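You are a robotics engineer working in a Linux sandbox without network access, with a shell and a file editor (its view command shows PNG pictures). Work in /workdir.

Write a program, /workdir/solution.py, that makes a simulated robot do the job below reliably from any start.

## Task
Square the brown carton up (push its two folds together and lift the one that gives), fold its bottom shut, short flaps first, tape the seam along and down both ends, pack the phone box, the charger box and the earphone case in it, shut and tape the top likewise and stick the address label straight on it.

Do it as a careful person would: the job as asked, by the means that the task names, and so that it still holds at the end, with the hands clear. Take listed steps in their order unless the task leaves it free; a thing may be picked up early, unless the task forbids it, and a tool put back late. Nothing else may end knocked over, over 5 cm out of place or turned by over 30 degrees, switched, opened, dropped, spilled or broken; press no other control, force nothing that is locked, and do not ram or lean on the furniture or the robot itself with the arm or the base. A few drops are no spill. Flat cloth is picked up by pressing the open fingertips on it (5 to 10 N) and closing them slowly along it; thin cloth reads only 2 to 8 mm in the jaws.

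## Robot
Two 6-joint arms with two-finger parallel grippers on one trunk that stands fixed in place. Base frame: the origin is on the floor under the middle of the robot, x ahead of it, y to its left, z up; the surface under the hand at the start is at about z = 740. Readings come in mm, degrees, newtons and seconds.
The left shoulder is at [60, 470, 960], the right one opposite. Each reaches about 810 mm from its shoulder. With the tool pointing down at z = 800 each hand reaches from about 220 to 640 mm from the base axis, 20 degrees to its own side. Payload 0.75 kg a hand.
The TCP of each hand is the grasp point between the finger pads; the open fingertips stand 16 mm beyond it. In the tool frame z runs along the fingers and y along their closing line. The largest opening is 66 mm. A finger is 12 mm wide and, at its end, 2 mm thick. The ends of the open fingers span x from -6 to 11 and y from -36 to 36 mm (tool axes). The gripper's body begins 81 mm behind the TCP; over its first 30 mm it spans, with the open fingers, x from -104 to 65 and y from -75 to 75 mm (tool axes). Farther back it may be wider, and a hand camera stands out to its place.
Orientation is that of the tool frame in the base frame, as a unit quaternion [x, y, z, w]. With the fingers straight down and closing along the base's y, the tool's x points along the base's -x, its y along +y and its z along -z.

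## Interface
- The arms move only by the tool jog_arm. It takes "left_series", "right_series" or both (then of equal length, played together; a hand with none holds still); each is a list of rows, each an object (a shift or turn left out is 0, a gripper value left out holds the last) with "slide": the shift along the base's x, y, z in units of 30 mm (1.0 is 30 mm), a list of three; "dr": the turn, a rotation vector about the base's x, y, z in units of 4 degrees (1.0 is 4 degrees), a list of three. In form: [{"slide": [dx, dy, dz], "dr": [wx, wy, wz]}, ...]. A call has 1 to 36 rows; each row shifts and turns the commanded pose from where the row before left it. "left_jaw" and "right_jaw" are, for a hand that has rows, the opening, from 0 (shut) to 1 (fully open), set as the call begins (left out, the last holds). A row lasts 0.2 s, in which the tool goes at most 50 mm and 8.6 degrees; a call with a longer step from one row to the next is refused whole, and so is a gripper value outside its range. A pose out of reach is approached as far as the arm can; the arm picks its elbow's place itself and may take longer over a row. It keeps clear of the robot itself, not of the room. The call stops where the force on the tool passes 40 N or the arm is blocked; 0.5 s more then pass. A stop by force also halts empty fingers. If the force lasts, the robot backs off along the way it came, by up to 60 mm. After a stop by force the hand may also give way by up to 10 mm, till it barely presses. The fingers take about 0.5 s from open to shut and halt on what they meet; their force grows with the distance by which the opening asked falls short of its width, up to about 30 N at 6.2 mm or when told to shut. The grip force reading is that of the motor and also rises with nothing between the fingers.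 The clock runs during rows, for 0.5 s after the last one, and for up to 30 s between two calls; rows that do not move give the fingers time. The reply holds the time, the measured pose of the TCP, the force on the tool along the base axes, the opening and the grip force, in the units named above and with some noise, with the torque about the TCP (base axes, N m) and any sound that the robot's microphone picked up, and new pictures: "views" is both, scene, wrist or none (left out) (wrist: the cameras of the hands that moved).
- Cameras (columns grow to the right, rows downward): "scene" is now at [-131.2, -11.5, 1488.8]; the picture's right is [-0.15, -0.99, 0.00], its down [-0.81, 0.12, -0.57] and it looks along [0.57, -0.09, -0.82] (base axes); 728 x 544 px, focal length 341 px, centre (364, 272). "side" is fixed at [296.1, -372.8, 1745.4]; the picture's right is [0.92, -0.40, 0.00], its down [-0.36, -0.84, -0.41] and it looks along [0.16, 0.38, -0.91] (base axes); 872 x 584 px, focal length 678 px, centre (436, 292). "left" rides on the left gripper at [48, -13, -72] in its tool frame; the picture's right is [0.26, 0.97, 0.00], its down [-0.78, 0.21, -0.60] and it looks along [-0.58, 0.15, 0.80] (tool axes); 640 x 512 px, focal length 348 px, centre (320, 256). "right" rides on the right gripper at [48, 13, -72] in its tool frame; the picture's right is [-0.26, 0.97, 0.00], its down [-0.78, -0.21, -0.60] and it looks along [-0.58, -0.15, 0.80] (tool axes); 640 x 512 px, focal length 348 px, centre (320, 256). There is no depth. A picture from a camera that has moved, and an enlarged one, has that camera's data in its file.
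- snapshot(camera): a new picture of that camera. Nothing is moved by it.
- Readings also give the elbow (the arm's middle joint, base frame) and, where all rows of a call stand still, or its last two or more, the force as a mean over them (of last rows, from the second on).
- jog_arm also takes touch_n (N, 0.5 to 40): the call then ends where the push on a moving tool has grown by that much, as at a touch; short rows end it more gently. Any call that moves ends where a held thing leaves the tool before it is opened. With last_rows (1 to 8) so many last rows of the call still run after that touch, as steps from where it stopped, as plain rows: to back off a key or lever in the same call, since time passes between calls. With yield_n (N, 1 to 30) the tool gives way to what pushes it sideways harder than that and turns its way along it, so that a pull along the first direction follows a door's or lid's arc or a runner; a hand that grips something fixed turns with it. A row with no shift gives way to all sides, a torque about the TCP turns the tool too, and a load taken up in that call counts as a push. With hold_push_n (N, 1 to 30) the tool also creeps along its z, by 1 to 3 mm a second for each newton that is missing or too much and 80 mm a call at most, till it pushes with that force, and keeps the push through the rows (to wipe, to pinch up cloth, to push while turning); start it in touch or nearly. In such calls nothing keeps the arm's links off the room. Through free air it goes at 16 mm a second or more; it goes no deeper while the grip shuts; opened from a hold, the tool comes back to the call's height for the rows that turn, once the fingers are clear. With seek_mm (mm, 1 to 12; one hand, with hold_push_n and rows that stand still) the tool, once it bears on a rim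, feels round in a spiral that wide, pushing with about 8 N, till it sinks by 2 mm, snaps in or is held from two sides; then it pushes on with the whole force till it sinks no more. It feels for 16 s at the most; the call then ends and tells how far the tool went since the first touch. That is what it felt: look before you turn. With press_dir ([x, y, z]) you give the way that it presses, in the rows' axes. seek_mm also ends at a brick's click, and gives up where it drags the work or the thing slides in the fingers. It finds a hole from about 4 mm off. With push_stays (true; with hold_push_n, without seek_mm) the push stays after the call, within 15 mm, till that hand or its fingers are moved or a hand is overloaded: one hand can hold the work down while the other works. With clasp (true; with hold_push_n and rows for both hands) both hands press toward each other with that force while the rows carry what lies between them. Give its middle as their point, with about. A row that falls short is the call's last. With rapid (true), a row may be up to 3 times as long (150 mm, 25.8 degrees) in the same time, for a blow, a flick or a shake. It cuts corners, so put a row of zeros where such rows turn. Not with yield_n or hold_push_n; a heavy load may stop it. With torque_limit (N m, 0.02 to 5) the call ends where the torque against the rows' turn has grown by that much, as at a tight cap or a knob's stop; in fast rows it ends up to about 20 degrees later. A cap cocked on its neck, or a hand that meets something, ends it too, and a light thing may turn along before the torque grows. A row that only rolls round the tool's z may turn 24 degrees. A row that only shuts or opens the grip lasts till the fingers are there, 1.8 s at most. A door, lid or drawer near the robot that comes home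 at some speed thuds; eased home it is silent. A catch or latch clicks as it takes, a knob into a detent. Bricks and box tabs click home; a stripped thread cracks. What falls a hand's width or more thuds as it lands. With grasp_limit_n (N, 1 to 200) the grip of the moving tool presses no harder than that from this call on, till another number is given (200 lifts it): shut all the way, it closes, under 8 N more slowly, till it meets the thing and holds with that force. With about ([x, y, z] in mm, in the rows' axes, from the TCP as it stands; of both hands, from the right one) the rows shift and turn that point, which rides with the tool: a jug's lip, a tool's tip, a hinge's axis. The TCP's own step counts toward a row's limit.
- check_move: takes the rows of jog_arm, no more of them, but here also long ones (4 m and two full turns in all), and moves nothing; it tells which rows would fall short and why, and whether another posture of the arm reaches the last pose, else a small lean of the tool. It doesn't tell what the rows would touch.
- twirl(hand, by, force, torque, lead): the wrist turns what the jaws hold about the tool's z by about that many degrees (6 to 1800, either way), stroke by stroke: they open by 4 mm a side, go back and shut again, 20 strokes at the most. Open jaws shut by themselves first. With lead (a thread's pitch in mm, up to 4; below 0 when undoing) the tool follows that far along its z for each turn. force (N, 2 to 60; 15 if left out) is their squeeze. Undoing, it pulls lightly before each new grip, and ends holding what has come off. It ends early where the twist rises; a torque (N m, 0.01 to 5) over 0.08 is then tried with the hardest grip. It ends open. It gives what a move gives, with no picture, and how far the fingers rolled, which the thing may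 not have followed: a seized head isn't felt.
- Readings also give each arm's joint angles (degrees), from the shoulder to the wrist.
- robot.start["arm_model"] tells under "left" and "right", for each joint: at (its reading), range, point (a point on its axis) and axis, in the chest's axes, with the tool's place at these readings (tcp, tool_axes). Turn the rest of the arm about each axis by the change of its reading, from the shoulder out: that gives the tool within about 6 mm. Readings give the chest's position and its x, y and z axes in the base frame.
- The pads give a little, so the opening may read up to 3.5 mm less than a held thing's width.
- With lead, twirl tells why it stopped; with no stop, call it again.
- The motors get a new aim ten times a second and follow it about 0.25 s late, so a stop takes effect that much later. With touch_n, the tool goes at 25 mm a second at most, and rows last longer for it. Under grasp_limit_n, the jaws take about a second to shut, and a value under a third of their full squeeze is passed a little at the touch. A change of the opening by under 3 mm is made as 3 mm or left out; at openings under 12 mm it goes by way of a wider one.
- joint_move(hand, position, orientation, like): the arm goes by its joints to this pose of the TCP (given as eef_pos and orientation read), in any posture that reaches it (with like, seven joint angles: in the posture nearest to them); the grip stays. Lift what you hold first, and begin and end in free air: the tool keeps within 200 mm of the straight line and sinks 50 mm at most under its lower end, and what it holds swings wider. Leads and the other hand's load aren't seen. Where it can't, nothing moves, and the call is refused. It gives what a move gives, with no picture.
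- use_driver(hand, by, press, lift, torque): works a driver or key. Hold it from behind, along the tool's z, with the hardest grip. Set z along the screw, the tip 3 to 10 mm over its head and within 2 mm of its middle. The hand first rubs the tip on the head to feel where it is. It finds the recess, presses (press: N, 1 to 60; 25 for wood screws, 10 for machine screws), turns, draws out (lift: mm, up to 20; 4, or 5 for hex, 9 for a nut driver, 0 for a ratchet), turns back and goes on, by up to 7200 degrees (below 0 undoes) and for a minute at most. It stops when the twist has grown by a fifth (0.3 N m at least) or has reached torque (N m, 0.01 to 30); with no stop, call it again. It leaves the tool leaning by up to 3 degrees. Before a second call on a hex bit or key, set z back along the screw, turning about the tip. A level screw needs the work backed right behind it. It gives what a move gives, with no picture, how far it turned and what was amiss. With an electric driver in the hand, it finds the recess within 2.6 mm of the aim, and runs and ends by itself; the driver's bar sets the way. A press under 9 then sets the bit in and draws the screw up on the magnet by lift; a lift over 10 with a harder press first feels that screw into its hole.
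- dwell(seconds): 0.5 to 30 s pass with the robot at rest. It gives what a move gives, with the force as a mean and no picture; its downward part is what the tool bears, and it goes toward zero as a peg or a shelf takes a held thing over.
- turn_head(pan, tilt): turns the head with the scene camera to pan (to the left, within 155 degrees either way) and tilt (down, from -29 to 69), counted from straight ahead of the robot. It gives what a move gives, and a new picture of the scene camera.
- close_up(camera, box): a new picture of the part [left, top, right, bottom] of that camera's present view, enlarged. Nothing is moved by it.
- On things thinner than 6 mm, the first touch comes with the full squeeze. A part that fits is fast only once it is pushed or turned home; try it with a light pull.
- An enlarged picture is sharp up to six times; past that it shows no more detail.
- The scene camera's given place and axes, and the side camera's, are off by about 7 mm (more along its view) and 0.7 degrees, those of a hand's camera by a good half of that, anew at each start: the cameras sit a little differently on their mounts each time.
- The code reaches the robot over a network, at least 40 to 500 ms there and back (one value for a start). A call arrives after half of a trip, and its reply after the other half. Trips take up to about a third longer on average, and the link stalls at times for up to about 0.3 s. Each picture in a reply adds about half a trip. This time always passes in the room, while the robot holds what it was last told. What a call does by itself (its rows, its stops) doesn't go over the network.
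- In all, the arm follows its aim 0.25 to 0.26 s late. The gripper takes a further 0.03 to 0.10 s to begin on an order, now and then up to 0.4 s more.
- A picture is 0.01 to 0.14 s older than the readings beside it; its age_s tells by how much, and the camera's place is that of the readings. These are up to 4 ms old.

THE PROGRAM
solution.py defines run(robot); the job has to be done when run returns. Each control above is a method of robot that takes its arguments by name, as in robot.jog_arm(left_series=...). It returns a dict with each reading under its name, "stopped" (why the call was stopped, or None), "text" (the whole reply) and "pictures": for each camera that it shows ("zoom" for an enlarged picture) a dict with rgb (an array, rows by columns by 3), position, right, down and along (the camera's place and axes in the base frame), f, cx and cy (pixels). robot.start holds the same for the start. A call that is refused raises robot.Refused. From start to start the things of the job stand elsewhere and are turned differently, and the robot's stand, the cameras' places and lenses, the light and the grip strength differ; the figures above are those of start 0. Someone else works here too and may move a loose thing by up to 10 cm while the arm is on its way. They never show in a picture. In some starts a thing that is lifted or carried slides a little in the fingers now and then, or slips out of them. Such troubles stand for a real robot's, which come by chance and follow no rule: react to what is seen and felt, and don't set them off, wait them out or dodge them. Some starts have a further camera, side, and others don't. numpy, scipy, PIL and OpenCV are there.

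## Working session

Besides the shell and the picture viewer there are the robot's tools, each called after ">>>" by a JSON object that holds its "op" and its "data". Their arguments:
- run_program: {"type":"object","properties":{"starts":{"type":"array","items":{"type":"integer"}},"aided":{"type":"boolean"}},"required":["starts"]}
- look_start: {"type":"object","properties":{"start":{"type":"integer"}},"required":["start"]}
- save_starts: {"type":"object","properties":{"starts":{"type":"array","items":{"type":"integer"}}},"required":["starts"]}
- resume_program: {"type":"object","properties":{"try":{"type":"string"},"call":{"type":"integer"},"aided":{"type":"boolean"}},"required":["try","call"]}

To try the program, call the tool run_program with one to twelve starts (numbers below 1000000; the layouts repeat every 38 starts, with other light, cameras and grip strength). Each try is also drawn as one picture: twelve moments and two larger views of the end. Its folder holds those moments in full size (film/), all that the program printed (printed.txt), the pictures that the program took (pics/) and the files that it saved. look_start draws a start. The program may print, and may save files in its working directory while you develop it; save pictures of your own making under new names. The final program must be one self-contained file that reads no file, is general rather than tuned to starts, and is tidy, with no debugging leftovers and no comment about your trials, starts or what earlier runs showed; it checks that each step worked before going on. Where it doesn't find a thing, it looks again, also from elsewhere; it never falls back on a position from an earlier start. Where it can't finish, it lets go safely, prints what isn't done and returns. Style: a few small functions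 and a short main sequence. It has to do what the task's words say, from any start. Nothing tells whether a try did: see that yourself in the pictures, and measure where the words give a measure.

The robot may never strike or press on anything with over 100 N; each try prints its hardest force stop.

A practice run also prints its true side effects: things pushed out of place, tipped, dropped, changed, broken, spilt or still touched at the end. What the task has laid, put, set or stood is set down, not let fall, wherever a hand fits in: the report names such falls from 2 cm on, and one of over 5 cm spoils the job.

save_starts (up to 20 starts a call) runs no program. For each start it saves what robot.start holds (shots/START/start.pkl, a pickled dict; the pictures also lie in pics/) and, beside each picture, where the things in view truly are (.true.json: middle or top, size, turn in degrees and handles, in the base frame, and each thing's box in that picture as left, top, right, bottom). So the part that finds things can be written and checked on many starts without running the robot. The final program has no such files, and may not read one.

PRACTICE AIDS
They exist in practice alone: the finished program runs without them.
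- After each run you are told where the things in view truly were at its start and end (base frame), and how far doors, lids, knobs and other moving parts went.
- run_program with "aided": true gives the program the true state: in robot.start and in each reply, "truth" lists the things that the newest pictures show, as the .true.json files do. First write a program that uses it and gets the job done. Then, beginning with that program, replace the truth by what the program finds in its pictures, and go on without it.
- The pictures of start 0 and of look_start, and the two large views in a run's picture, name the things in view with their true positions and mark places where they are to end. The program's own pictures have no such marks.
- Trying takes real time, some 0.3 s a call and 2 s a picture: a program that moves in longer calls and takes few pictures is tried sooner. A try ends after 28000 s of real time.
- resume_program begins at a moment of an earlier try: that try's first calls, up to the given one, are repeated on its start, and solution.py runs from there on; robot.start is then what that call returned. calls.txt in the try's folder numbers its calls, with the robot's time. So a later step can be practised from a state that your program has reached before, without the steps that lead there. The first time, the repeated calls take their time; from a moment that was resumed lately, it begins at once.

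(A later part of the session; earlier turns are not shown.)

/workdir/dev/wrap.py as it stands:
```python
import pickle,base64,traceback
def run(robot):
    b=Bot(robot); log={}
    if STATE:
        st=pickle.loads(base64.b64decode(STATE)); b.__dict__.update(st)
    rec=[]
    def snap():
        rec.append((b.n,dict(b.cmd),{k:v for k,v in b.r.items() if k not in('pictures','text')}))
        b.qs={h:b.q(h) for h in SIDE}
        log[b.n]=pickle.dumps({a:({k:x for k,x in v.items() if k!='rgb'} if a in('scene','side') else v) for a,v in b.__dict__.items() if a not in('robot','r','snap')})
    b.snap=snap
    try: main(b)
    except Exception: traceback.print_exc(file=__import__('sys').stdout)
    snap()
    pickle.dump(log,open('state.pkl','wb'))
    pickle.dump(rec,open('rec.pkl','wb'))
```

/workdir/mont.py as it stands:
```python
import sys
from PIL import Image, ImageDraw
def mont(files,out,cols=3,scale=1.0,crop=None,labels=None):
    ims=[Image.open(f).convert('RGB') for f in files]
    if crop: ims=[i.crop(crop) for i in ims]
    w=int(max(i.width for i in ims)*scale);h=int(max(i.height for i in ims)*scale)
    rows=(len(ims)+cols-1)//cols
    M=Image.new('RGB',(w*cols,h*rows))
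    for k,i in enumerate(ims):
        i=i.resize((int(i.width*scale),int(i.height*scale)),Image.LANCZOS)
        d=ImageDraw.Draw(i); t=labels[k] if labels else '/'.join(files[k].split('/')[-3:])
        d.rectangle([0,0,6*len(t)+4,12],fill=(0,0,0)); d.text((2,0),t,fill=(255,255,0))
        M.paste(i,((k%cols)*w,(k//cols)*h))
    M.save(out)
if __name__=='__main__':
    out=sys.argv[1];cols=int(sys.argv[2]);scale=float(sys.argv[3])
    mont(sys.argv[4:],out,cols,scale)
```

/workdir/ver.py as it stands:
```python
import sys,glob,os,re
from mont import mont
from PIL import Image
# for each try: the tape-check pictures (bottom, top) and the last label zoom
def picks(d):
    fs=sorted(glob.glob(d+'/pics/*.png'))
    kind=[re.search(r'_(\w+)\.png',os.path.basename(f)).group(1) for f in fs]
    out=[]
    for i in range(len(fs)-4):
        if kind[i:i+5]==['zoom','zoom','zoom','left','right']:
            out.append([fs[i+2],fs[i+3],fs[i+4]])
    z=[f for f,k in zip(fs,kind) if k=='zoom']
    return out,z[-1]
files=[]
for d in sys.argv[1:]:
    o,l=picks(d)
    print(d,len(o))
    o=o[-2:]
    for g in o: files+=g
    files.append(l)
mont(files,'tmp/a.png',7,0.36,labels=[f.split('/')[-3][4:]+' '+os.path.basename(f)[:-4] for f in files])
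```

View /workdir/tmp/a.png

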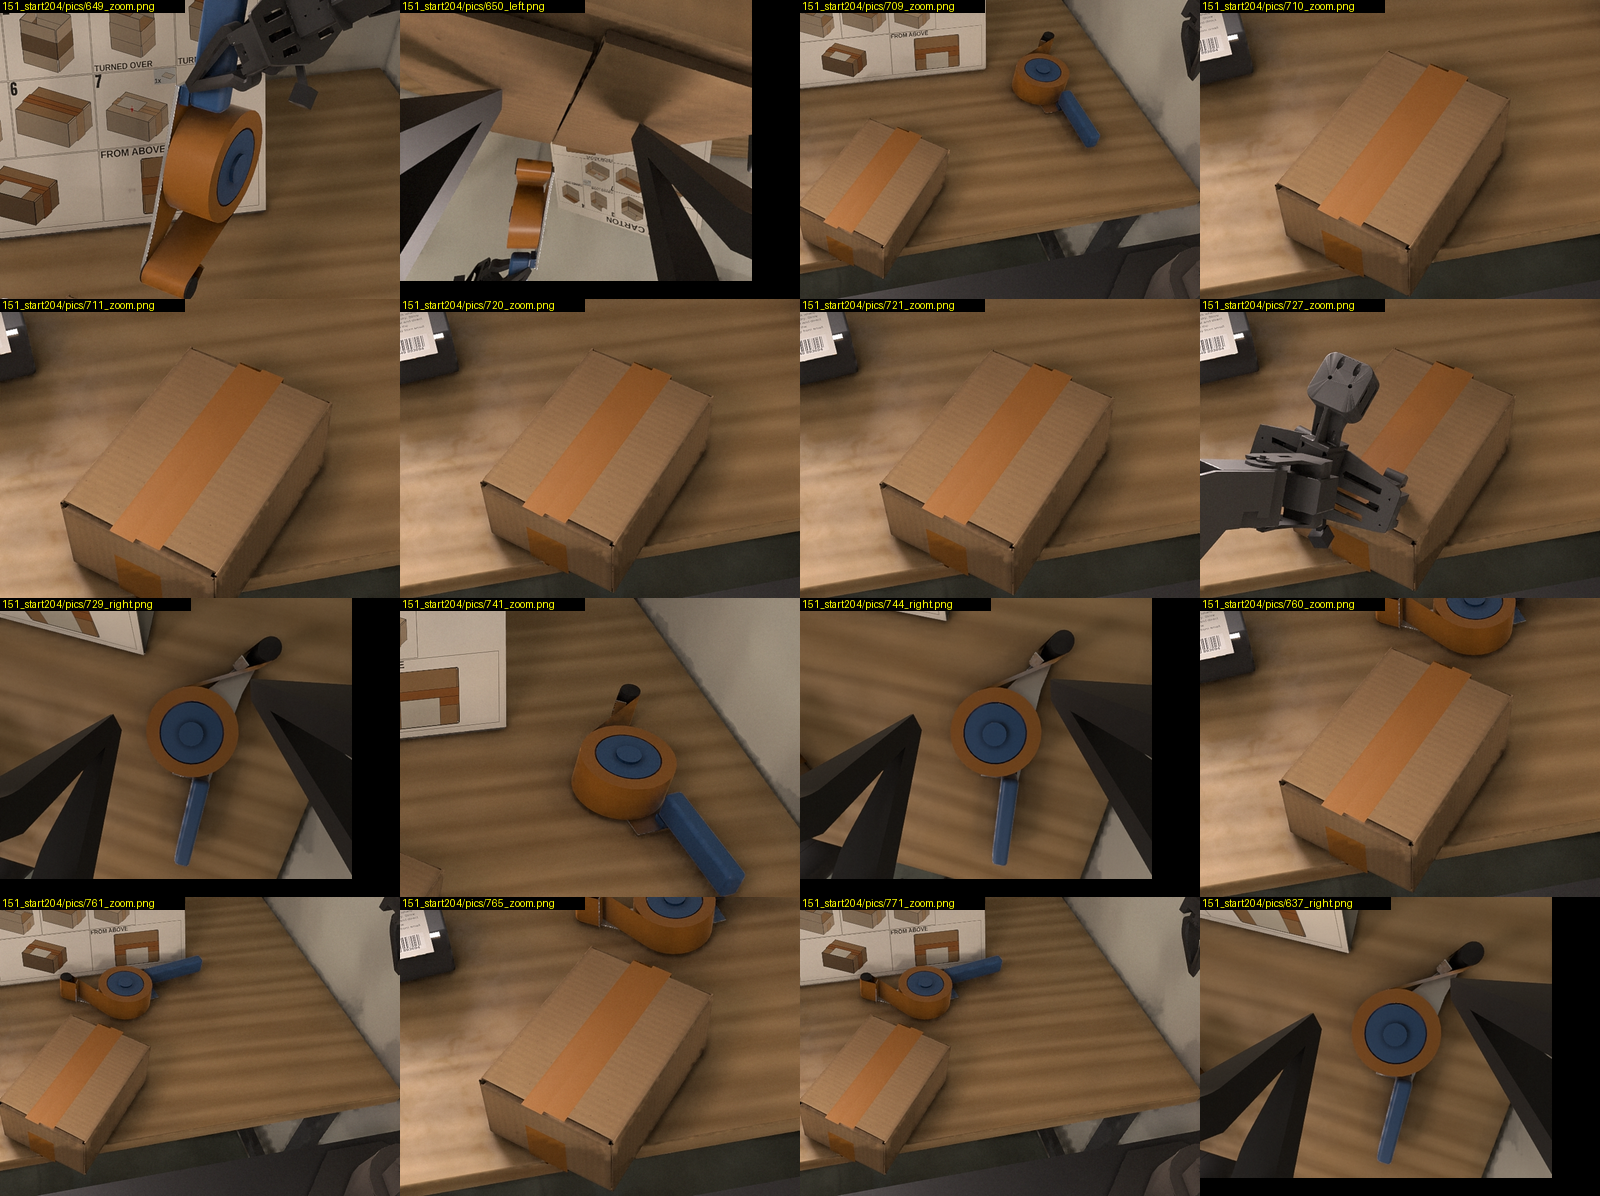

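```bash
cd /workdir && python3 ver.py runs/151_start198 runs/151_start209 runs/151_start211 runs/151_start213 runs/151_start225 runs/151_start190 && cp tmp/a.png tmp/a1.png && python3 ver.py runs/151_start193 runs/151_start196 runs/151_start212 runs/151_start218 runs/151_start227 && cp tmp/a.png tmp/a2.png; for d in runs/151_*; do echo "$d: $(cat $d/printed.txt | tr '\n' '|')"; done
```

```text
runs/151_start198 2
runs/151_start209 2
runs/151_start211 2
runs/151_start213 2
runs/151_start225 2
runs/151_start190 2
runs/151_start193 2
runs/151_start196 3
runs/151_start212 2
runs/151_start218 2
runs/151_start227 2
runs/151_start190: The carton is packed, taped and labelled.|
runs/151_start193: The carton is packed, taped and labelled.|
runs/151_start196: The carton is packed, taped and labelled.|
runs/151_start198: The carton is packed, taped and labelled.|
runs/151_start204: Trouble: something slipped out of a hand|Trouble: the tape gun cannot be laid back|Trouble: the tape gun cannot be laid back|Trouble: the tape gun cannot be laid back|Not done: shut and tape its top, stick the label on|
runs/151_start209: The carton is packed, taped and labelled.|
runs/151_start211: The carton is packed, taped and labelled.|
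runs/151_start212: The carton is packed, taped and labelled.|
runs/151_start213: The carton is packed, taped and labelled.|
runs/151_start218: The carton is packed, taped and labelled.|
runs/151_start225: The carton is packed, taped and labelled.|
runs/151_start227: The carton is packed, taped and labelled.|
```

View /workdir/tmp/a1.png

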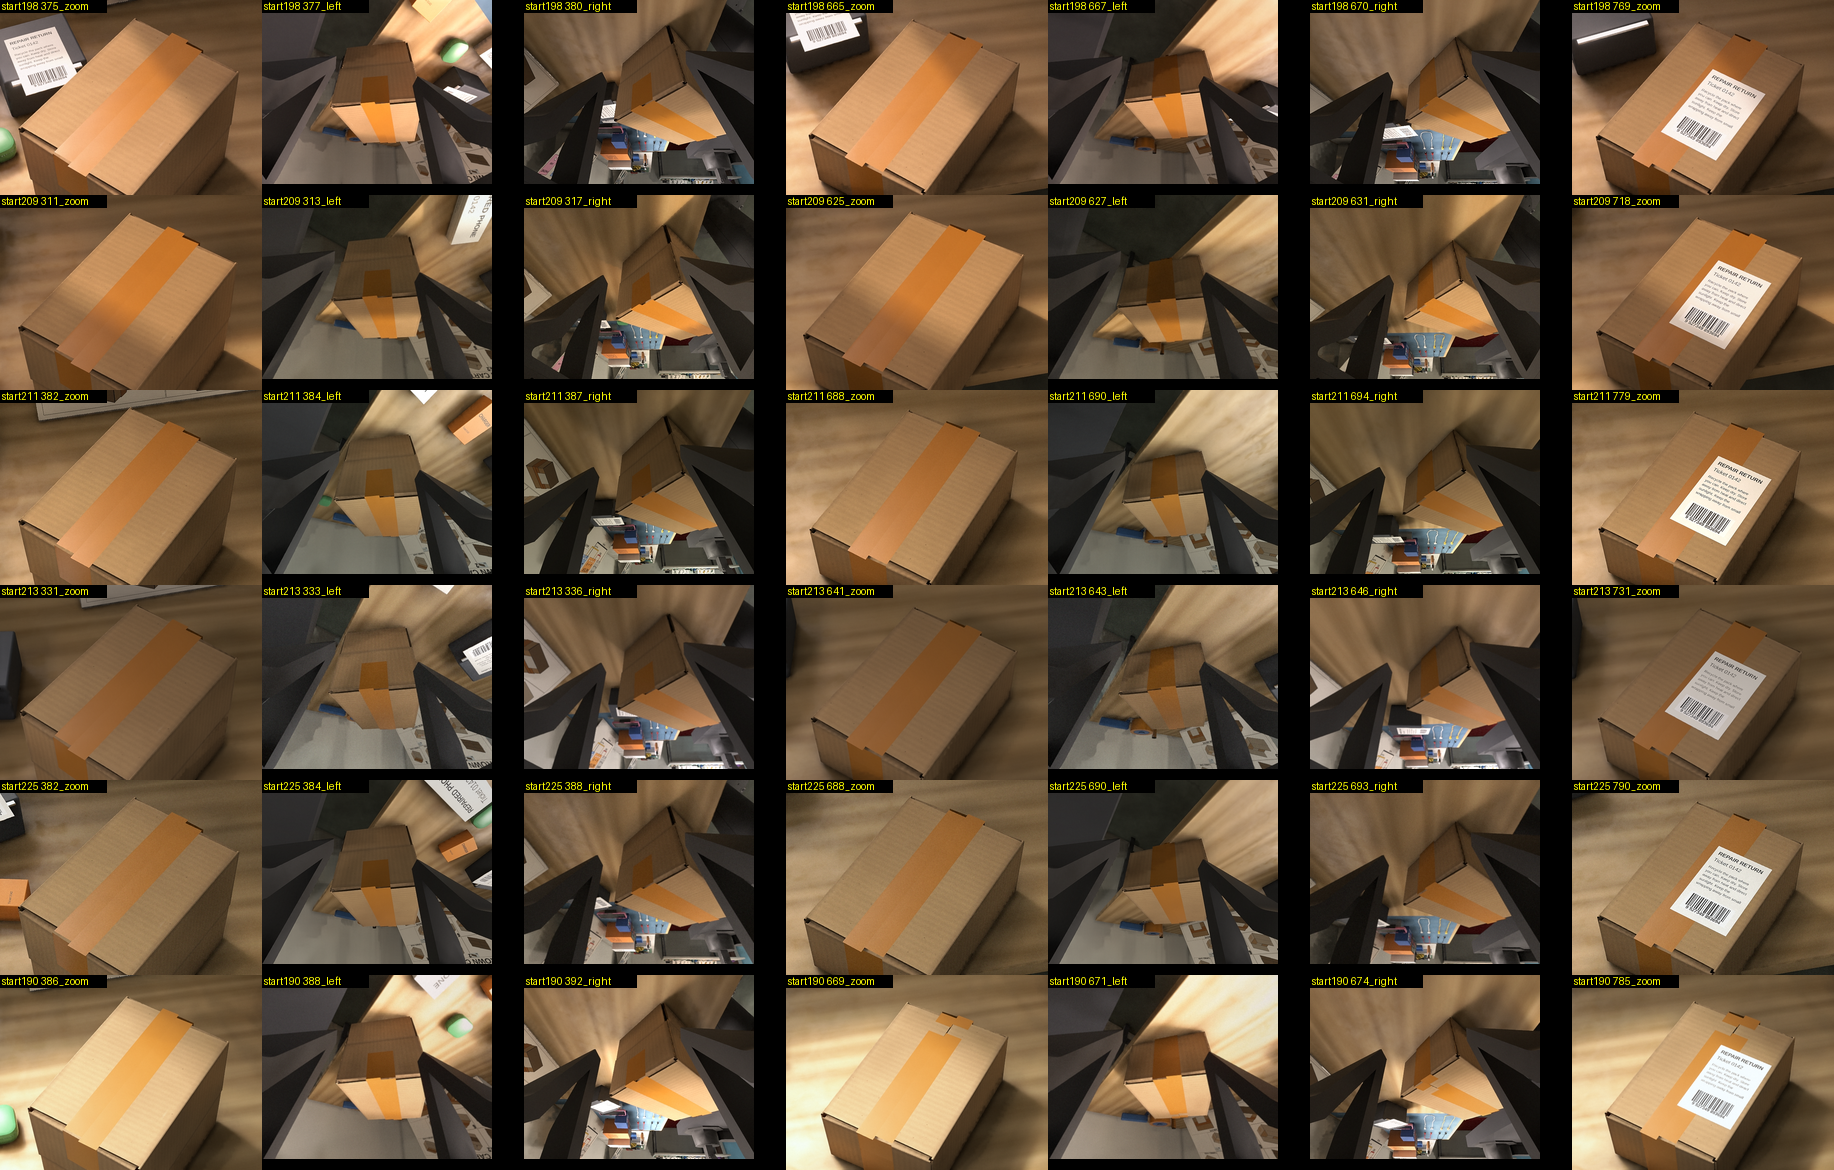

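View /workdir/tmp/a2.png

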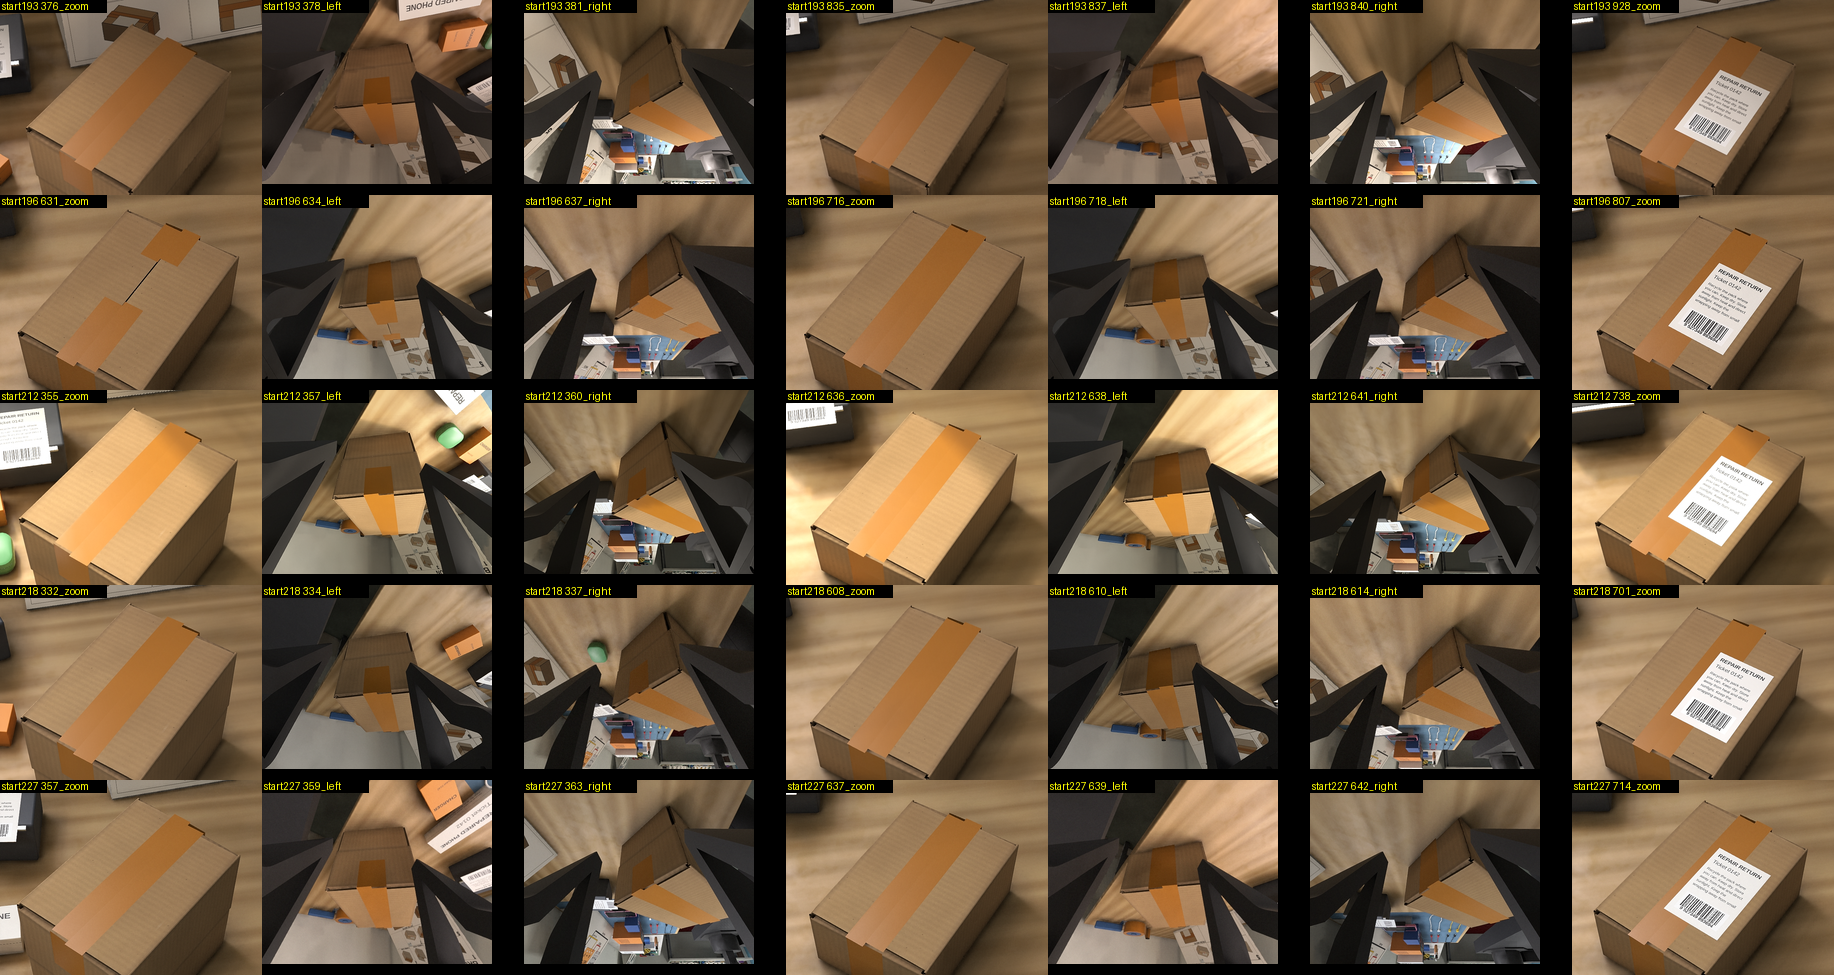

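```bash
cd /workdir && P=runs/151_start190/pics; python3 mont.py tmp/a.png 2 1.0 $P/669_zoom.png $P/674_right.png runs/151_start196/pics/631_zoom.png runs/151_start204/pics/711_zoom.png; cat src/core.py
```

```text
"""Squares a flat carton up, tapes its bottom, packs it, tapes its top and labels it.

The arms and cameras are first calibrated against each other from pictures. Things are found by matching their edges in
the pictures, and every step ends with a look at what it did. The main sequence is STEPS and run(), at the end.
Lengths are in mm, angles in degrees and forces in N.
"""
import math
from collections import namedtuple
from contextlib import suppress
from functools import cache, cached_property, lru_cache, partial
from itertools import combinations, islice, product

import cv2
import numpy as np
from scipy.spatial.transform import Rotation

X, Y, Z = np.eye(3)
ZERO = np.zeros(3)
TABLE = 740.0


class Trouble(Exception):
    """A step did not work out."""


class Dropped(Trouble):
    """What a hand held has slipped out of it."""


# ---------------------------------------------------------------- geometry

# A place, an orientation, and the force that the hand is to exert there.
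Pose = namedtuple('Pose', 'p R force', defaults=(ZERO,))
# A block on the table: the middle of its base, the way of its length, and its length, width and height.
Thing = namedtuple('Thing', 'centre along size')


def vec(*values):
    return np.array(values, float)


def norm(v):
    return math.hypot(*v)


def cross(a, b):
    return vec(a[1] * b[2] - a[2] * b[1], a[2] * b[0] - a[0] * b[2], a[0] * b[1] - a[1] * b[0])


def unit(v):
    return np.asarray(v, float) / norm(v)


def sin(degrees):
    return math.sin(math.radians(degrees))


def cos(degrees):
    return math.cos(math.radians(degrees))


def wrap(degrees, period=360):
    return (degrees + period / 2) % period - period / 2


def level(yaw):
    """The horizontal direction with this yaw."""
    return vec(cos(yaw), sin(yaw), 0)


def compass(count):
    """Horizontal directions all round."""
    angles = (np.arange(count) + 0.5) * 2 * math.pi / count
    return np.c_[np.cos(angles), np.sin(angles), 0 * angles]


def yaw_of(v):
    return math.degrees(math.atan2(v[1], v[0]))


def at_height(p, z):
    return vec(p[0], p[1], z)


def rotation(degrees):
    return cv2.Rodrigues(np.radians(degrees))[0]


def turn(axis, degrees):
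    return rotation(unit(axis) * degrees)


def turn_between(a, b):
    """Rotation vector in degrees that takes orientation a to b."""
    return np.degrees(Rotation.from_matrix(b @ a.T).as_rotvec())


def frame(z, x=None, y=None):
    """The orientation with this z axis whose x or y axis is nearest to the one given."""
    z = unit(z)
    x = unit(cross(cross(z, x) if y is None else y, z))
    return np.c_[x, cross(z, x), z]


def blend(a, b, s):
    return Pose(a.p + s * (b.p - a.p), rotation(turn_between(a.R, b.R) * s) @ a.R, a.force + s * (b.force - a.force))


def shifted(pose, shift, force=ZERO):
    return Pose(pose.p + shift, pose.R, force)


def distances(points, thing):
    """How far points are from a thing."""
    local = (points - thing.centre) @ np.c_[thing.along, cross(Z, thing.along), Z]
    beyond = np.c_[np.abs(local[:, :2]) - np.divide(thing.size[:2], 2), local[:, 2] - thing.size[2]]
    return np.linalg.norm(np.maximum(beyond, 0), axis=1) + np.minimum(beyond.max(1), 0)


# ---------------------------------------------------------------- arms

SHOULDER = vec(60, -470, 960)       # of the right arm; the left one is its mirror image
UPPER_ARM, FOREARM, HAND, ELBOW_SET = 305.9, 300.0, 200.0, 11.31
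JOINT_LOW = vec(-173, -102, 28, -176, 4, -176)      # the wrist is never taken through its stretched posture
JOINT_HIGH = vec(173, 68, 176, 176, 124, 176)
STIFFNESS = vec(1.5, 3.8, 3.4, 0.9, 1.8, 0.17) * 1000       # N mm per degree
FRICTION = vec(0.1, 0.62, 0.45, 0.2, 0.26, 0.2)             # degrees by which a moving joint trails
SAG = 7.6                                                   # N of its own weight that the arm does not make up for
FINGERTIPS = Pose(vec(0, 0, 16), np.eye(3))
# The hand as groups of balls (x, y, z in the tool frame, and radius): rail and wrist, camera, bracket; and one shut finger.
HAND_PARTS = [np.array([(x, y, -85, 16) for x in (-7, 7) for y in (-62, -31, 0, 31, 62)]
                       + [(0, 0, -122, 28), (0, 0, -160, 36), (0, 0, -200, 34)]),
              np.array([(54, 0, -82, 22), (25, 0, -95, 14)]),
              np.array([(-90, -10, -117, 24), (-90, 10, -117, 24), (-45, 0, -112, 24)])]
FINGER_BALLS = np.array([(x * (0.35 * back + 1), 0.34 * back, 16 - back, 3 + back / 25)
                         for back in (2, 20, 40, 64) for x in (-1, 0, 1)])


class Arm:
    """Kinematics of one arm, and the aims that make its soft joints follow a path and press as asked.

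    Poses are those of the working frame: the fingertips, or the part of a held thing that does the work.
    """

    def __init__(self, name):
        self.name = name
        self.side = 1 if name == 'left' else -1
        self.mirror = np.diag([1.0, -self.side, 1.0])
        self.camera = Camera(name, self)
        self.work, self.load, self.cargo = FINGERTIPS, 0.0, []
        self.force = ZERO
        self.offsets = np.zeros(6)      # true joint angles less their readings
        self.way = np.zeros(6)
        self.leads = np.array([-FRICTION, FRICTION])
        self.joints = self.goal = self.aim = self.width = self.droop = self.adrift = None

    def tcp(self, q):
        upper, fore = 90 - q[1] - ELBOW_SET, 90 - q[1] - q[2]
        wrist = (level(q[0]) * (UPPER_ARM * cos(upper) + FOREARM * cos(fore))
                 + Z * (UPPER_ARM * sin(upper) + FOREARM * sin(fore)))
        T = rotation(Z * q[0]) @ rotation(Y * -fore) @ rotation(X * q[3]) @ rotation(Y * q[4]) @ rotation(X * q[5])
        R = np.c_[-T[:, 2], T[:, 1], T[:, 0]]
        return Pose(self.mirror @ (SHOULDER + wrist + HAND * R[:, 2]), self.mirror @ R @ self.mirror)

    def pose_at(self, q):
        p, R, _ = self.tcp(q)
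        return Pose(p + R @ self.work.p, R @ self.work.R)

    @property
    def pose(self):
        """Where the working frame is."""
        return self.pose_at(self.joints)

    @property
    def target(self):
        """Where the working frame was last sent."""
        return self.pose_at(self.goal)._replace(force=self.force)

    @property
    def busy(self):
        """Whether the hand holds something, or holds it down."""
        return bool(self.load) or self.force.any()

    def hold(self, pose, weight, cargo):
        """Makes the frame of a held thing, which is at this pose, the working frame; cargo is its balls in that frame."""
        p, R, _ = self.tcp(self.joints)
        self.work, self.load, self.cargo = Pose(R.T @ (pose.p - p), R.T @ pose.R), weight, cargo

    def holding_at(self, pose):
        """The working frame's pose when the fingertips are at this one."""
        return Pose(pose.p + pose.R @ (self.work.p - FINGERTIPS.p), pose.R @ self.work.R)

    def release(self):
        self.work, self.load, self.cargo = FINGERTIPS, 0.0, []

    def posture(self, pose):
        """The joint angles that put the working frame at this pose; None if there are none."""
        R = pose.R @ self.work.R.T
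        wrist = self.mirror @ (pose.p - R @ self.work.p - HAND * R[:, 2]) - SHOULDER
        span, out = norm(wrist), norm(wrist[:2])
        if not 60 < span < UPPER_ARM + FOREARM:
            return None
        upper = math.atan2(wrist[2], out) + math.acos((UPPER_ARM ** 2 + span ** 2 - FOREARM ** 2) / (2 * UPPER_ARM * span))
        fore = math.degrees(math.atan2(wrist[2] - UPPER_ARM * math.sin(upper), out - UPPER_ARM * math.cos(upper)))
        q1, q2 = yaw_of(wrist), 90 - math.degrees(upper) - ELBOW_SET
        R = self.mirror @ R @ self.mirror
        T = rotation(Y * fore) @ rotation(Z * -q1) @ np.c_[R[:, 2], R[:, 1], -R[:, 0]]
        q = vec(q1, q2, 90 - fore - q2, yaw_of((-T[2, 0], T[1, 0])), math.degrees(math.acos(np.clip(T[0, 0], -1, 1))),
                yaw_of((T[0, 2], T[0, 1])))
        return q if np.all(q - self.offsets > JOINT_LOW) and np.all(q - self.offsets < JOINT_HIGH) else None

    def solve(self, pose, near=None):
        q = self.posture(pose)
        if q is None or near is not None and np.abs(q - near).max() > 50:
            raise Trouble(f'the {self.name} hand cannot reach {np.round(pose.p)}')
        return q

    def reaches(self, pose):
        """Whether the arm gets there with its elbow well bent and its wrist off its limits."""
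        q = self.posture(pose)
        return q is not None and q[2] > 48 and q[4] > 13 and np.abs(q[[3, 5]]).max() < 162

    def homeward(self, point):
        """The horizontal direction from a point to the shoulder."""
        return unit(at_height(self.mirror @ SHOULDER - point, 0))

    def raised(self, pose, height):
        """A pose this far above another, tipped toward the shoulder if it can't be reached otherwise."""
        axis = cross(Z, self.homeward(pose.p))
        poses = [Pose(pose.p + height * Z, turn(axis, lean) @ pose.R) for lean in range(0, 45, 4)]
        return next(filter(self.reaches, poses), poses[0])

    def hand_balls(self, pose, opening):
        """The groups of balls (middles, radii) that make up the hand at this pose, with its fingers that far apart."""
        fingers = [(FINGER_BALLS + (0, opening / 2, 0, 0)) * (1, side, 1, 1) for side in (-1, 1)]
        return [(pose.p + (part[:, :3] - self.work.p) @ self.work.R @ pose.R.T, part[:, 3]) for part in HAND_PARTS + fingers]

    def clearance(self, pose, things, opening):
        """The least room between things and the hand with what it holds."""
        cargo = [([pose.p + pose.R @ middle], [radius]) for middle, radius in self.cargo]
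        middles, radii = map(np.concatenate, zip(*self.hand_balls(pose, opening), *cargo))
        return min([(distances(middles, thing) - radii).min() for thing in things], default=math.inf)

    def limbs(self):
        """The arm as it stands, in groups of balls whose hulls hold it."""
        q, hand = self.joints, self.hand_balls(self.pose, self.width)
        elbow = self.mirror @ (SHOULDER + UPPER_ARM * (level(q[0]) * sin(q[1] + ELBOW_SET) + Z * cos(q[1] + ELBOW_SET)))
        return [(middles, radii + 3) for middles, radii in hand] + [(np.array([hand[0][0][-1], elbow]), vec(38, 55)),
                                                                   (np.array([elbow, self.mirror @ SHOULDER]), vec(55, 55))]

    def levers(self, q, point):
        """Shift in mm, per radian of each joint, of a point fixed in the tool frame."""
        places = [self.tcp(q + 0.01 * step) for step in np.vstack([np.zeros(6), np.eye(6)])]
        places = np.array([p + R @ point for p, R, _ in places])
        return (places[1:] - places[0]) / math.radians(0.01)

    def lead_to(self, q, force):
        """The aim for the next row: ahead of q by what friction, weight and the wanted force take up."""
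        step = q - self.goal
        self.way = np.clip(self.way + step / 0.08, -1, 1)
        self.goal, self.force = q, force
        torque = self.levers(q, vec(0, 0, -0.7 * HAND))[:, 2] * SAG
        if self.load or force.any():
            torque += self.levers(q, self.work.p) @ force + self.levers(q, self.work.p / 2)[:, 2] * self.load
        return self.tcp(q - self.offsets + (self.leads * [1 - self.way, 1 + self.way]).sum(0) / 2 + torque / STIFFNESS)

    def learn(self):
        """Takes from what the joints are off by, in free air, how far ahead their aims have to be."""
        error = self.goal - self.joints
        self.leads = self.leads + error * np.array([self.way < -0.5, self.way > 0.5])
        self.leads = np.clip(self.leads, -3 * FRICTION - 0.5, 3 * FRICTION + 0.5)
        self.way = np.where(np.abs(error) > 0.1, np.sign(error), self.way)

    def set_offsets(self, offsets):
        self.joints, self.goal = self.joints + offsets - self.offsets, self.goal + offsets - self.offsets
        self.offsets = offsets

    def lag(self):
        """How far the working frame is short of where it was sent."""
        return self.target.p - self.pose.p


def row_count(a, b, mm, degrees):
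    return max(1, math.ceil(max(norm(b.p - a.p) / mm, norm(turn_between(a.R, b.R)) / degrees,
                                norm(b.force - a.force) / 3) - 1e-6))


class Rig:
    """The robot, with moves along poses for one arm or both."""

    def __init__(self, robot):
        self.robot = robot
        self.left, self.right = self.arms = Arm('left'), Arm('right')
        self.head = Camera('scene')
        self.heard = []
        self.scene = Scene()
        self.read(robot.start)
        for arm in self.arms:
            self.restart(arm)
            arm.aim = Pose(arm.aim.p, frame(-Z, y=Y))

    def read(self, reply):
        for arm in self.arms:
            if arm.name + '_width' in reply:
                arm.joints = np.delete(vec(*reply[arm.name + '_joint angles']), 2) + arm.offsets
                arm.width = reply[arm.name + '_width']
        for line in reply['text'].split('\n'):
            if line.startswith('heard:'):
                self.heard += line[6:].replace(',', ' ').split()
        return reply

    def call(self, control, **arguments):
        try:
            return self.read(getattr(self.robot, control)(**arguments))
        except self.robot.Refused as refusal:
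            raise Trouble(f'{control} was refused: {refusal}')

    @staticmethod
    def restart(arm):
        """At the start and after a stop, the controller aims a little above where the arm is."""
        arm.goal, arm.aim, arm.force = arm.joints, shifted(arm.tcp(arm.joints - arm.offsets), 8 * Z), ZERO
        arm.way, arm.adrift = np.zeros(6), True

    def find_aim(self, arm):
        """Tells where the controller aims: coming home from the same side, the arm always rests equally far off that."""
        self.play({arm: [(arm.goal - back, ZERO) for back in (2, 4, 6, 4, 2, 1, 0, 0)]})
        rest = arm.tcp(arm.joints - arm.offsets)
        arm.droop = arm.droop or Pose(rest.p - arm.aim.p, rest.R @ arm.aim.R.T); pr(self.n,'aim',arm.name,rest.p-arm.droop.p-arm.aim.p,turn_between(arm.aim.R,arm.droop.R.T@rest.R))
        arm.aim, arm.adrift = Pose(rest.p - arm.droop.p, arm.droop.R.T @ rest.R), False

    def move(self, paths, speed=25, jaws=None, rest=0, **options):
        """Takes the arms along their paths, {arm: pose or poses}, in step; speed is in mm a row."""
        paths = {arm: [path] if isinstance(path, Pose) else list(path) for arm, path in paths.items()}
        here = {arm: arm.target for arm in paths}
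        tracks = {arm: [(arm.goal, arm.force)] for arm in paths}
        for i in range(max(map(len, paths.values()))):
            there = {arm: path[min(i, len(path) - 1)] for arm, path in paths.items()}
            rows = max(row_count(here[arm], there[arm], speed, min(6, 2 + speed / 5)) for arm in paths)
            for arm, track in tracks.items():
                for row in range(1, rows + 1):
                    pose = blend(here[arm], there[arm], row / rows)
                    track.append((arm.solve(pose, near=track[-1][0]), pose.force))
            here = there
        self.play({arm: track[1:] + track[-1:] * rest for arm, track in tracks.items()}, jaws, **options)

    def route(self, arm, pose, opening):
        """Joint angles, a row apart, on the lowest way to a pose that keeps the hand off the obstacles."""
        def room(q):
            return arm.clearance(arm.pose_at(q), obstacles, opening)

        end, obstacles, routes = arm.solve(pose), self.scene.obstacles(), []
        for height in (0, 40, 80, 130, 190):
            try:
                stops = [arm.goal] + [arm.solve(arm.raised(arm.pose_at(q), height)) for q in (arm.goal, end) if height] + [end]
            except Trouble:
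                break
            route = [a + (b - a) * s for a, b in zip(stops, stops[1:])
                     for s in np.linspace(0, 1, 2 + int(np.abs((b - a) / vec(4, 4, 4, 7, 7, 8)).max()))[1:]]
            routes.append((min(map(room, route)), route))
            if routes[-1][0] > min(25, room(arm.goal) - 2, room(end) - 2):
                break
        return max(routes, key=lambda route: route[0])[1]

    def swing(self, poses, jaws=None):
        """Takes the arms through free air to their poses, {arm: pose}."""
        routes = {arm: self.route(arm, pose, max(arm.width, (jaws or {}).get(arm, 0))) for arm, pose in poses.items()}
        rows = max(map(len, routes.values()))
        self.play({arm: [(route[min(row, len(route) - 1)], ZERO) for row in range(rows)] for arm, route in routes.items()}, jaws)

    def play(self, tracks, jaws=None, **options):
        """Sends rows that lead the arms through their tracks of (joint angles, force)."""
        series = {arm: [] for arm in tracks}
        for steps in zip(*tracks.values()):
            aims = {arm: arm.lead_to(*step) for arm, step in zip(tracks, steps)}
            parts = max(row_count(arm.aim, aim, 48, 8.3) for arm, aim in aims.items())
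            for arm, aim in aims.items():
                series[arm] += parts * [{'slide': list((aim.p - arm.aim.p) / 30 / parts),
                                         'dr': list(turn_between(arm.aim.R, aim.R) / 4 / parts)}]
                arm.aim = aim
        options.update({arm.name + '_jaw': float(np.clip(mm / 66, 0, 1)) for arm, mm in (jaws or {}).items()})
        for first in range(0, max(map(len, series.values())), 36):
            reply = self.call('jog_arm', **{arm.name + '_series': rows[first:first + 36]
                                            for arm, rows in series.items()}, **options)
            emptied = [arm for arm in self.arms if arm.load and arm.width < 10]
            if reply['stopped'] or emptied or 'out of reach' in reply['text']:
                for arm in self.arms if reply['stopped'] else tracks:
                    self.restart(arm)
                if emptied or 'left the tool' in (reply['stopped'] or ''):
                    for arm in self.arms:
                        arm.release()
                    raise Dropped('something slipped out of a hand')
                raise Trouble(reply['stopped'] or 'an arm was in its own way or the other one\'s')

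    def settle(self, *arms, within=1.5):
        """Corrects what the arms, in free air, are off by."""
        for _ in range(3):
            off = [arm for arm in arms if norm(arm.lag()) > within]
            if not off:
                break
            for arm in off:
                arm.learn()
            self.play({arm: [(arm.goal, arm.force)] for arm in off})

    def reach(self, paths, **options):
        self.move(paths, **options)
        self.settle(*paths)

    def feel(self, ways, most=30):
        """Edges the arms on the way they came, {arm: direction}, until each is held up; tells whether all were."""
        trails = {arm: [arm.pose.p @ way] for arm, way in ways.items()}
        for _ in range(int(most / 3)):
            self.move({arm: shifted(arm.target, 3 * ways[arm], arm.force) for arm in trails})
            for arm, trail in list(trails.items()):
                trail.append(arm.pose.p @ ways[arm])
                if len(trail) > 2 and trail[-1] - trail[-3] < 2.2:
                    del trails[arm]
            if not trails:
                return True
        return False

    def grip(self, arm, opening, **options):
        """Sets the opening in mm and gives the fingers time."""
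        self.play({arm: [(arm.goal, arm.force)] * 4}, {arm: opening}, **options)

    def retire(self, *arms):
        """Takes the hands that are not busy up and aside, out of the head's view of the table."""
        homes = {arm: Pose(vec(280, 520 * arm.side, 1060), frame(-Z, x=-X)) for arm in arms or self.arms if not arm.busy}
        away = {arm: home for arm, home in homes.items() if norm(arm.target.p - home.p) > 5}
        if away:
            self.swing(away)
        for arm in homes:
            if arm.adrift:
                self.find_aim(arm)

    def wait(self, seconds):
        parts = math.ceil(seconds / 30)
        for _ in range(parts):
            self.call('dwell', seconds=seconds / parts)


def leaning(toward, lean, x=None, y=None):
    """Fingers down, with the hand tipped toward this horizontal direction."""
    return frame(-Z * cos(lean) - toward * sin(lean), x=x, y=y)
```

View /workdir/tmp/a.png

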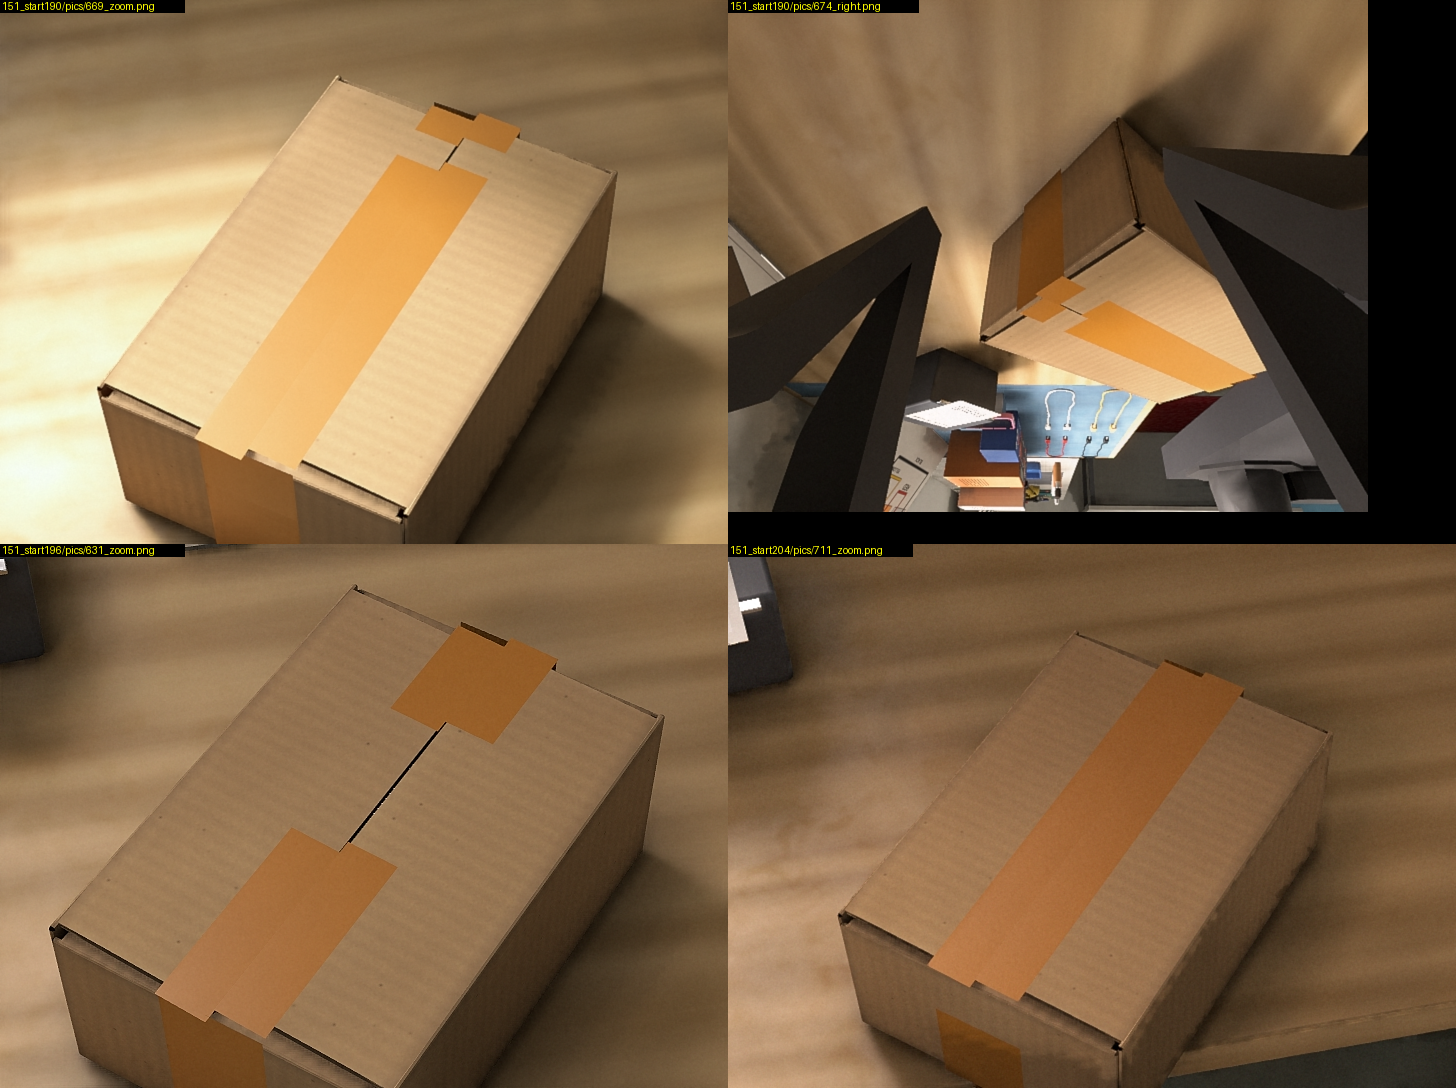

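```bash
cd /workdir; cat mk.py; cat x/wrap.py; cat x/m1.py; ls runs/149_start127 | head -20
```

```text
#!/usr/bin/env python3
# mk.py [run:call] experiment.py : all of src/ + x/util.py + experiment + harness
import sys,pickle,base64,glob,py_compile,os
os.chdir('/workdir'); a=sys.argv[1:]; st=''
if ':' in a[0]:
    r,c=a.pop(0).split(':'); r,_,s=r.partition('_'); d=glob.glob(f'runs/{int(r):03d}_start{s or "*"}')[0]
    log=pickle.load(open(d+'/state.pkl','rb')); c=int(c) if c else max(log)
    st=base64.b64encode(log[c]).decode(); print(d,c)
src=[f'src/{n}.py' for n in open('src/ORDER').read().split()]
open('solution.py','w').write(''.join(open(f).read()+'\n' for f in src+['x/util.py']+a)+f'STATE={st!r}\n'+open('x/wrap.py').read())
py_compile.compile('solution.py',doraise=True)
os.system('python3 dry.py')
np.set_printoptions(precision=1,suppress=True,linewidth=220)
class DevRig(Rig):
    def __init__(s,robot):
        s.T={}; s.n=0; s.log={}; s.rec=[]; s.dev={}; s.gauge=ZERO; s.last=None
        Rig.__init__(s,robot)
    def read(s,r):
        if 'left_width' in r: s.r={k:v for k,v in r.items() if k not in('pictures','truth')}
        for t in r.get('truth') or []: s.T[t['name'].replace('brown carton ','')]=t
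        for l in r['text'].split('\n'):
            if l.startswith('heard'): s.dev.setdefault('news',[]).append(l[7:])
            if l.startswith('heard') and 'rip' not in l or 'out of reach' in l: print('TEXT',s.n,l[:200])
        if r.get('stopped'): print('STOP',s.n,r['stopped'][:110])
        return Rig.read(s,r)
    def snap(s):
        f=io.BytesIO(); Pk(f).dump({a:v for a,v in s.__dict__.items() if a not in('robot','log','rec','last')}); s.log[s.n]=f.getvalue()
    def call(s,c,**k):
        if c!='jog_arm': s.snap()
        s.n+=1; r=Rig.call(s,c,**k)
        s.rec.append((s.n,[(a.goal,a.joints,a.aim,a.force,a.way,a.leads) for a in s.arms]))
        return r
    def play(s,*a,**k):
        s.snap(); Rig.play(s,*a,**k)
    def F(s,a): return vec(*s.r[a.name+'_wrist_force'])
    def show(s,tag='',*arms):
        if 'DRY' not in globals(): pr(' ',s.n,tag,*[x for a in arms or s.arms for x in(a.name[0],a.pose.p,'lag',a.lag(),s.F(a),a.width)])
    def zoom(s,P,h): 
        if 'DRY' not in globals(): look_at(s,s.head,P,h)
class Pk(pickle.Pickler):
    def persistent_id(s,o): return o.shape if isinstance(o,np.ndarray) and o.ndim==3 and o.size>1e5 else None
class Unp(pickle.Unpickler):
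    def persistent_load(s,shape): return np.broadcast_to(np.uint8(0),shape)
    def find_class(s,m,n): return globals()[n] if m.split('.')[0] not in('numpy','builtins','collections','copyreg') else super().find_class(m,n)
def run(robot):
    import types
    sys.modules.setdefault(Arm.__module__,types.ModuleType(Arm.__module__))
    for k,v in list(globals().items()):
        if isinstance(v,type) and v.__module__==Arm.__module__: setattr(sys.modules[Arm.__module__],k,v)
    b=DevRig(robot); DEV[:]=[b]
    if STATE:
        b.__dict__.update(Unp(io.BytesIO(base64.b64decode(STATE))).load())
        for k,v in Scene().__dict__.items(): b.scene.__dict__.setdefault(k,v)
        if b.scene.gun_home is b.scene.gun: b.scene.gun_home=None
    out=sys.stdout
    if 'DRY' not in globals(): sys.stdout=open('log.txt','w',buffering=1)
    try: main(b)
    except Exception as e:
        if 'DRY' in globals(): raise
        print('FAIL',b.n,repr(e)[:120],where(e)); b.show('end')
    sys.stdout=out
    if 'DRY' not in globals():
        b.snap(); pickle.dump(b.log,open('state.pkl','wb')); pickle.dump(b.rec,open('rec.pkl','wb'))
        L=open('log.txt').read().split('\n'); print('\n'.join(L[-30:] if STATE else [l for l in L if l.startswith(('FAIL','STOP','RETRY'))]+L[-3:]))
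def where(e): return ' < '.join(f'{f.name}:{f.lineno}' for f in traceback.extract_tb(e.__traceback__)[:0:-1] if f.name not in('<lambda>','play','call','steps_of','main'))
def main(b): job(b)
calls.txt
film
film.png
log.txt
pics
printed.txt
rec.pkl
solution.py
state.pkl
v056_earp.pkl
v057_labe.pkl
v058_tape.pkl
v061_cphon.pkl
v063_cphon.pkl
v082_phon.pkl
v117_tube.pkl
v130_box.pkl
v140_box.pkl
v149_box.pkl
v163_box.pkl
```

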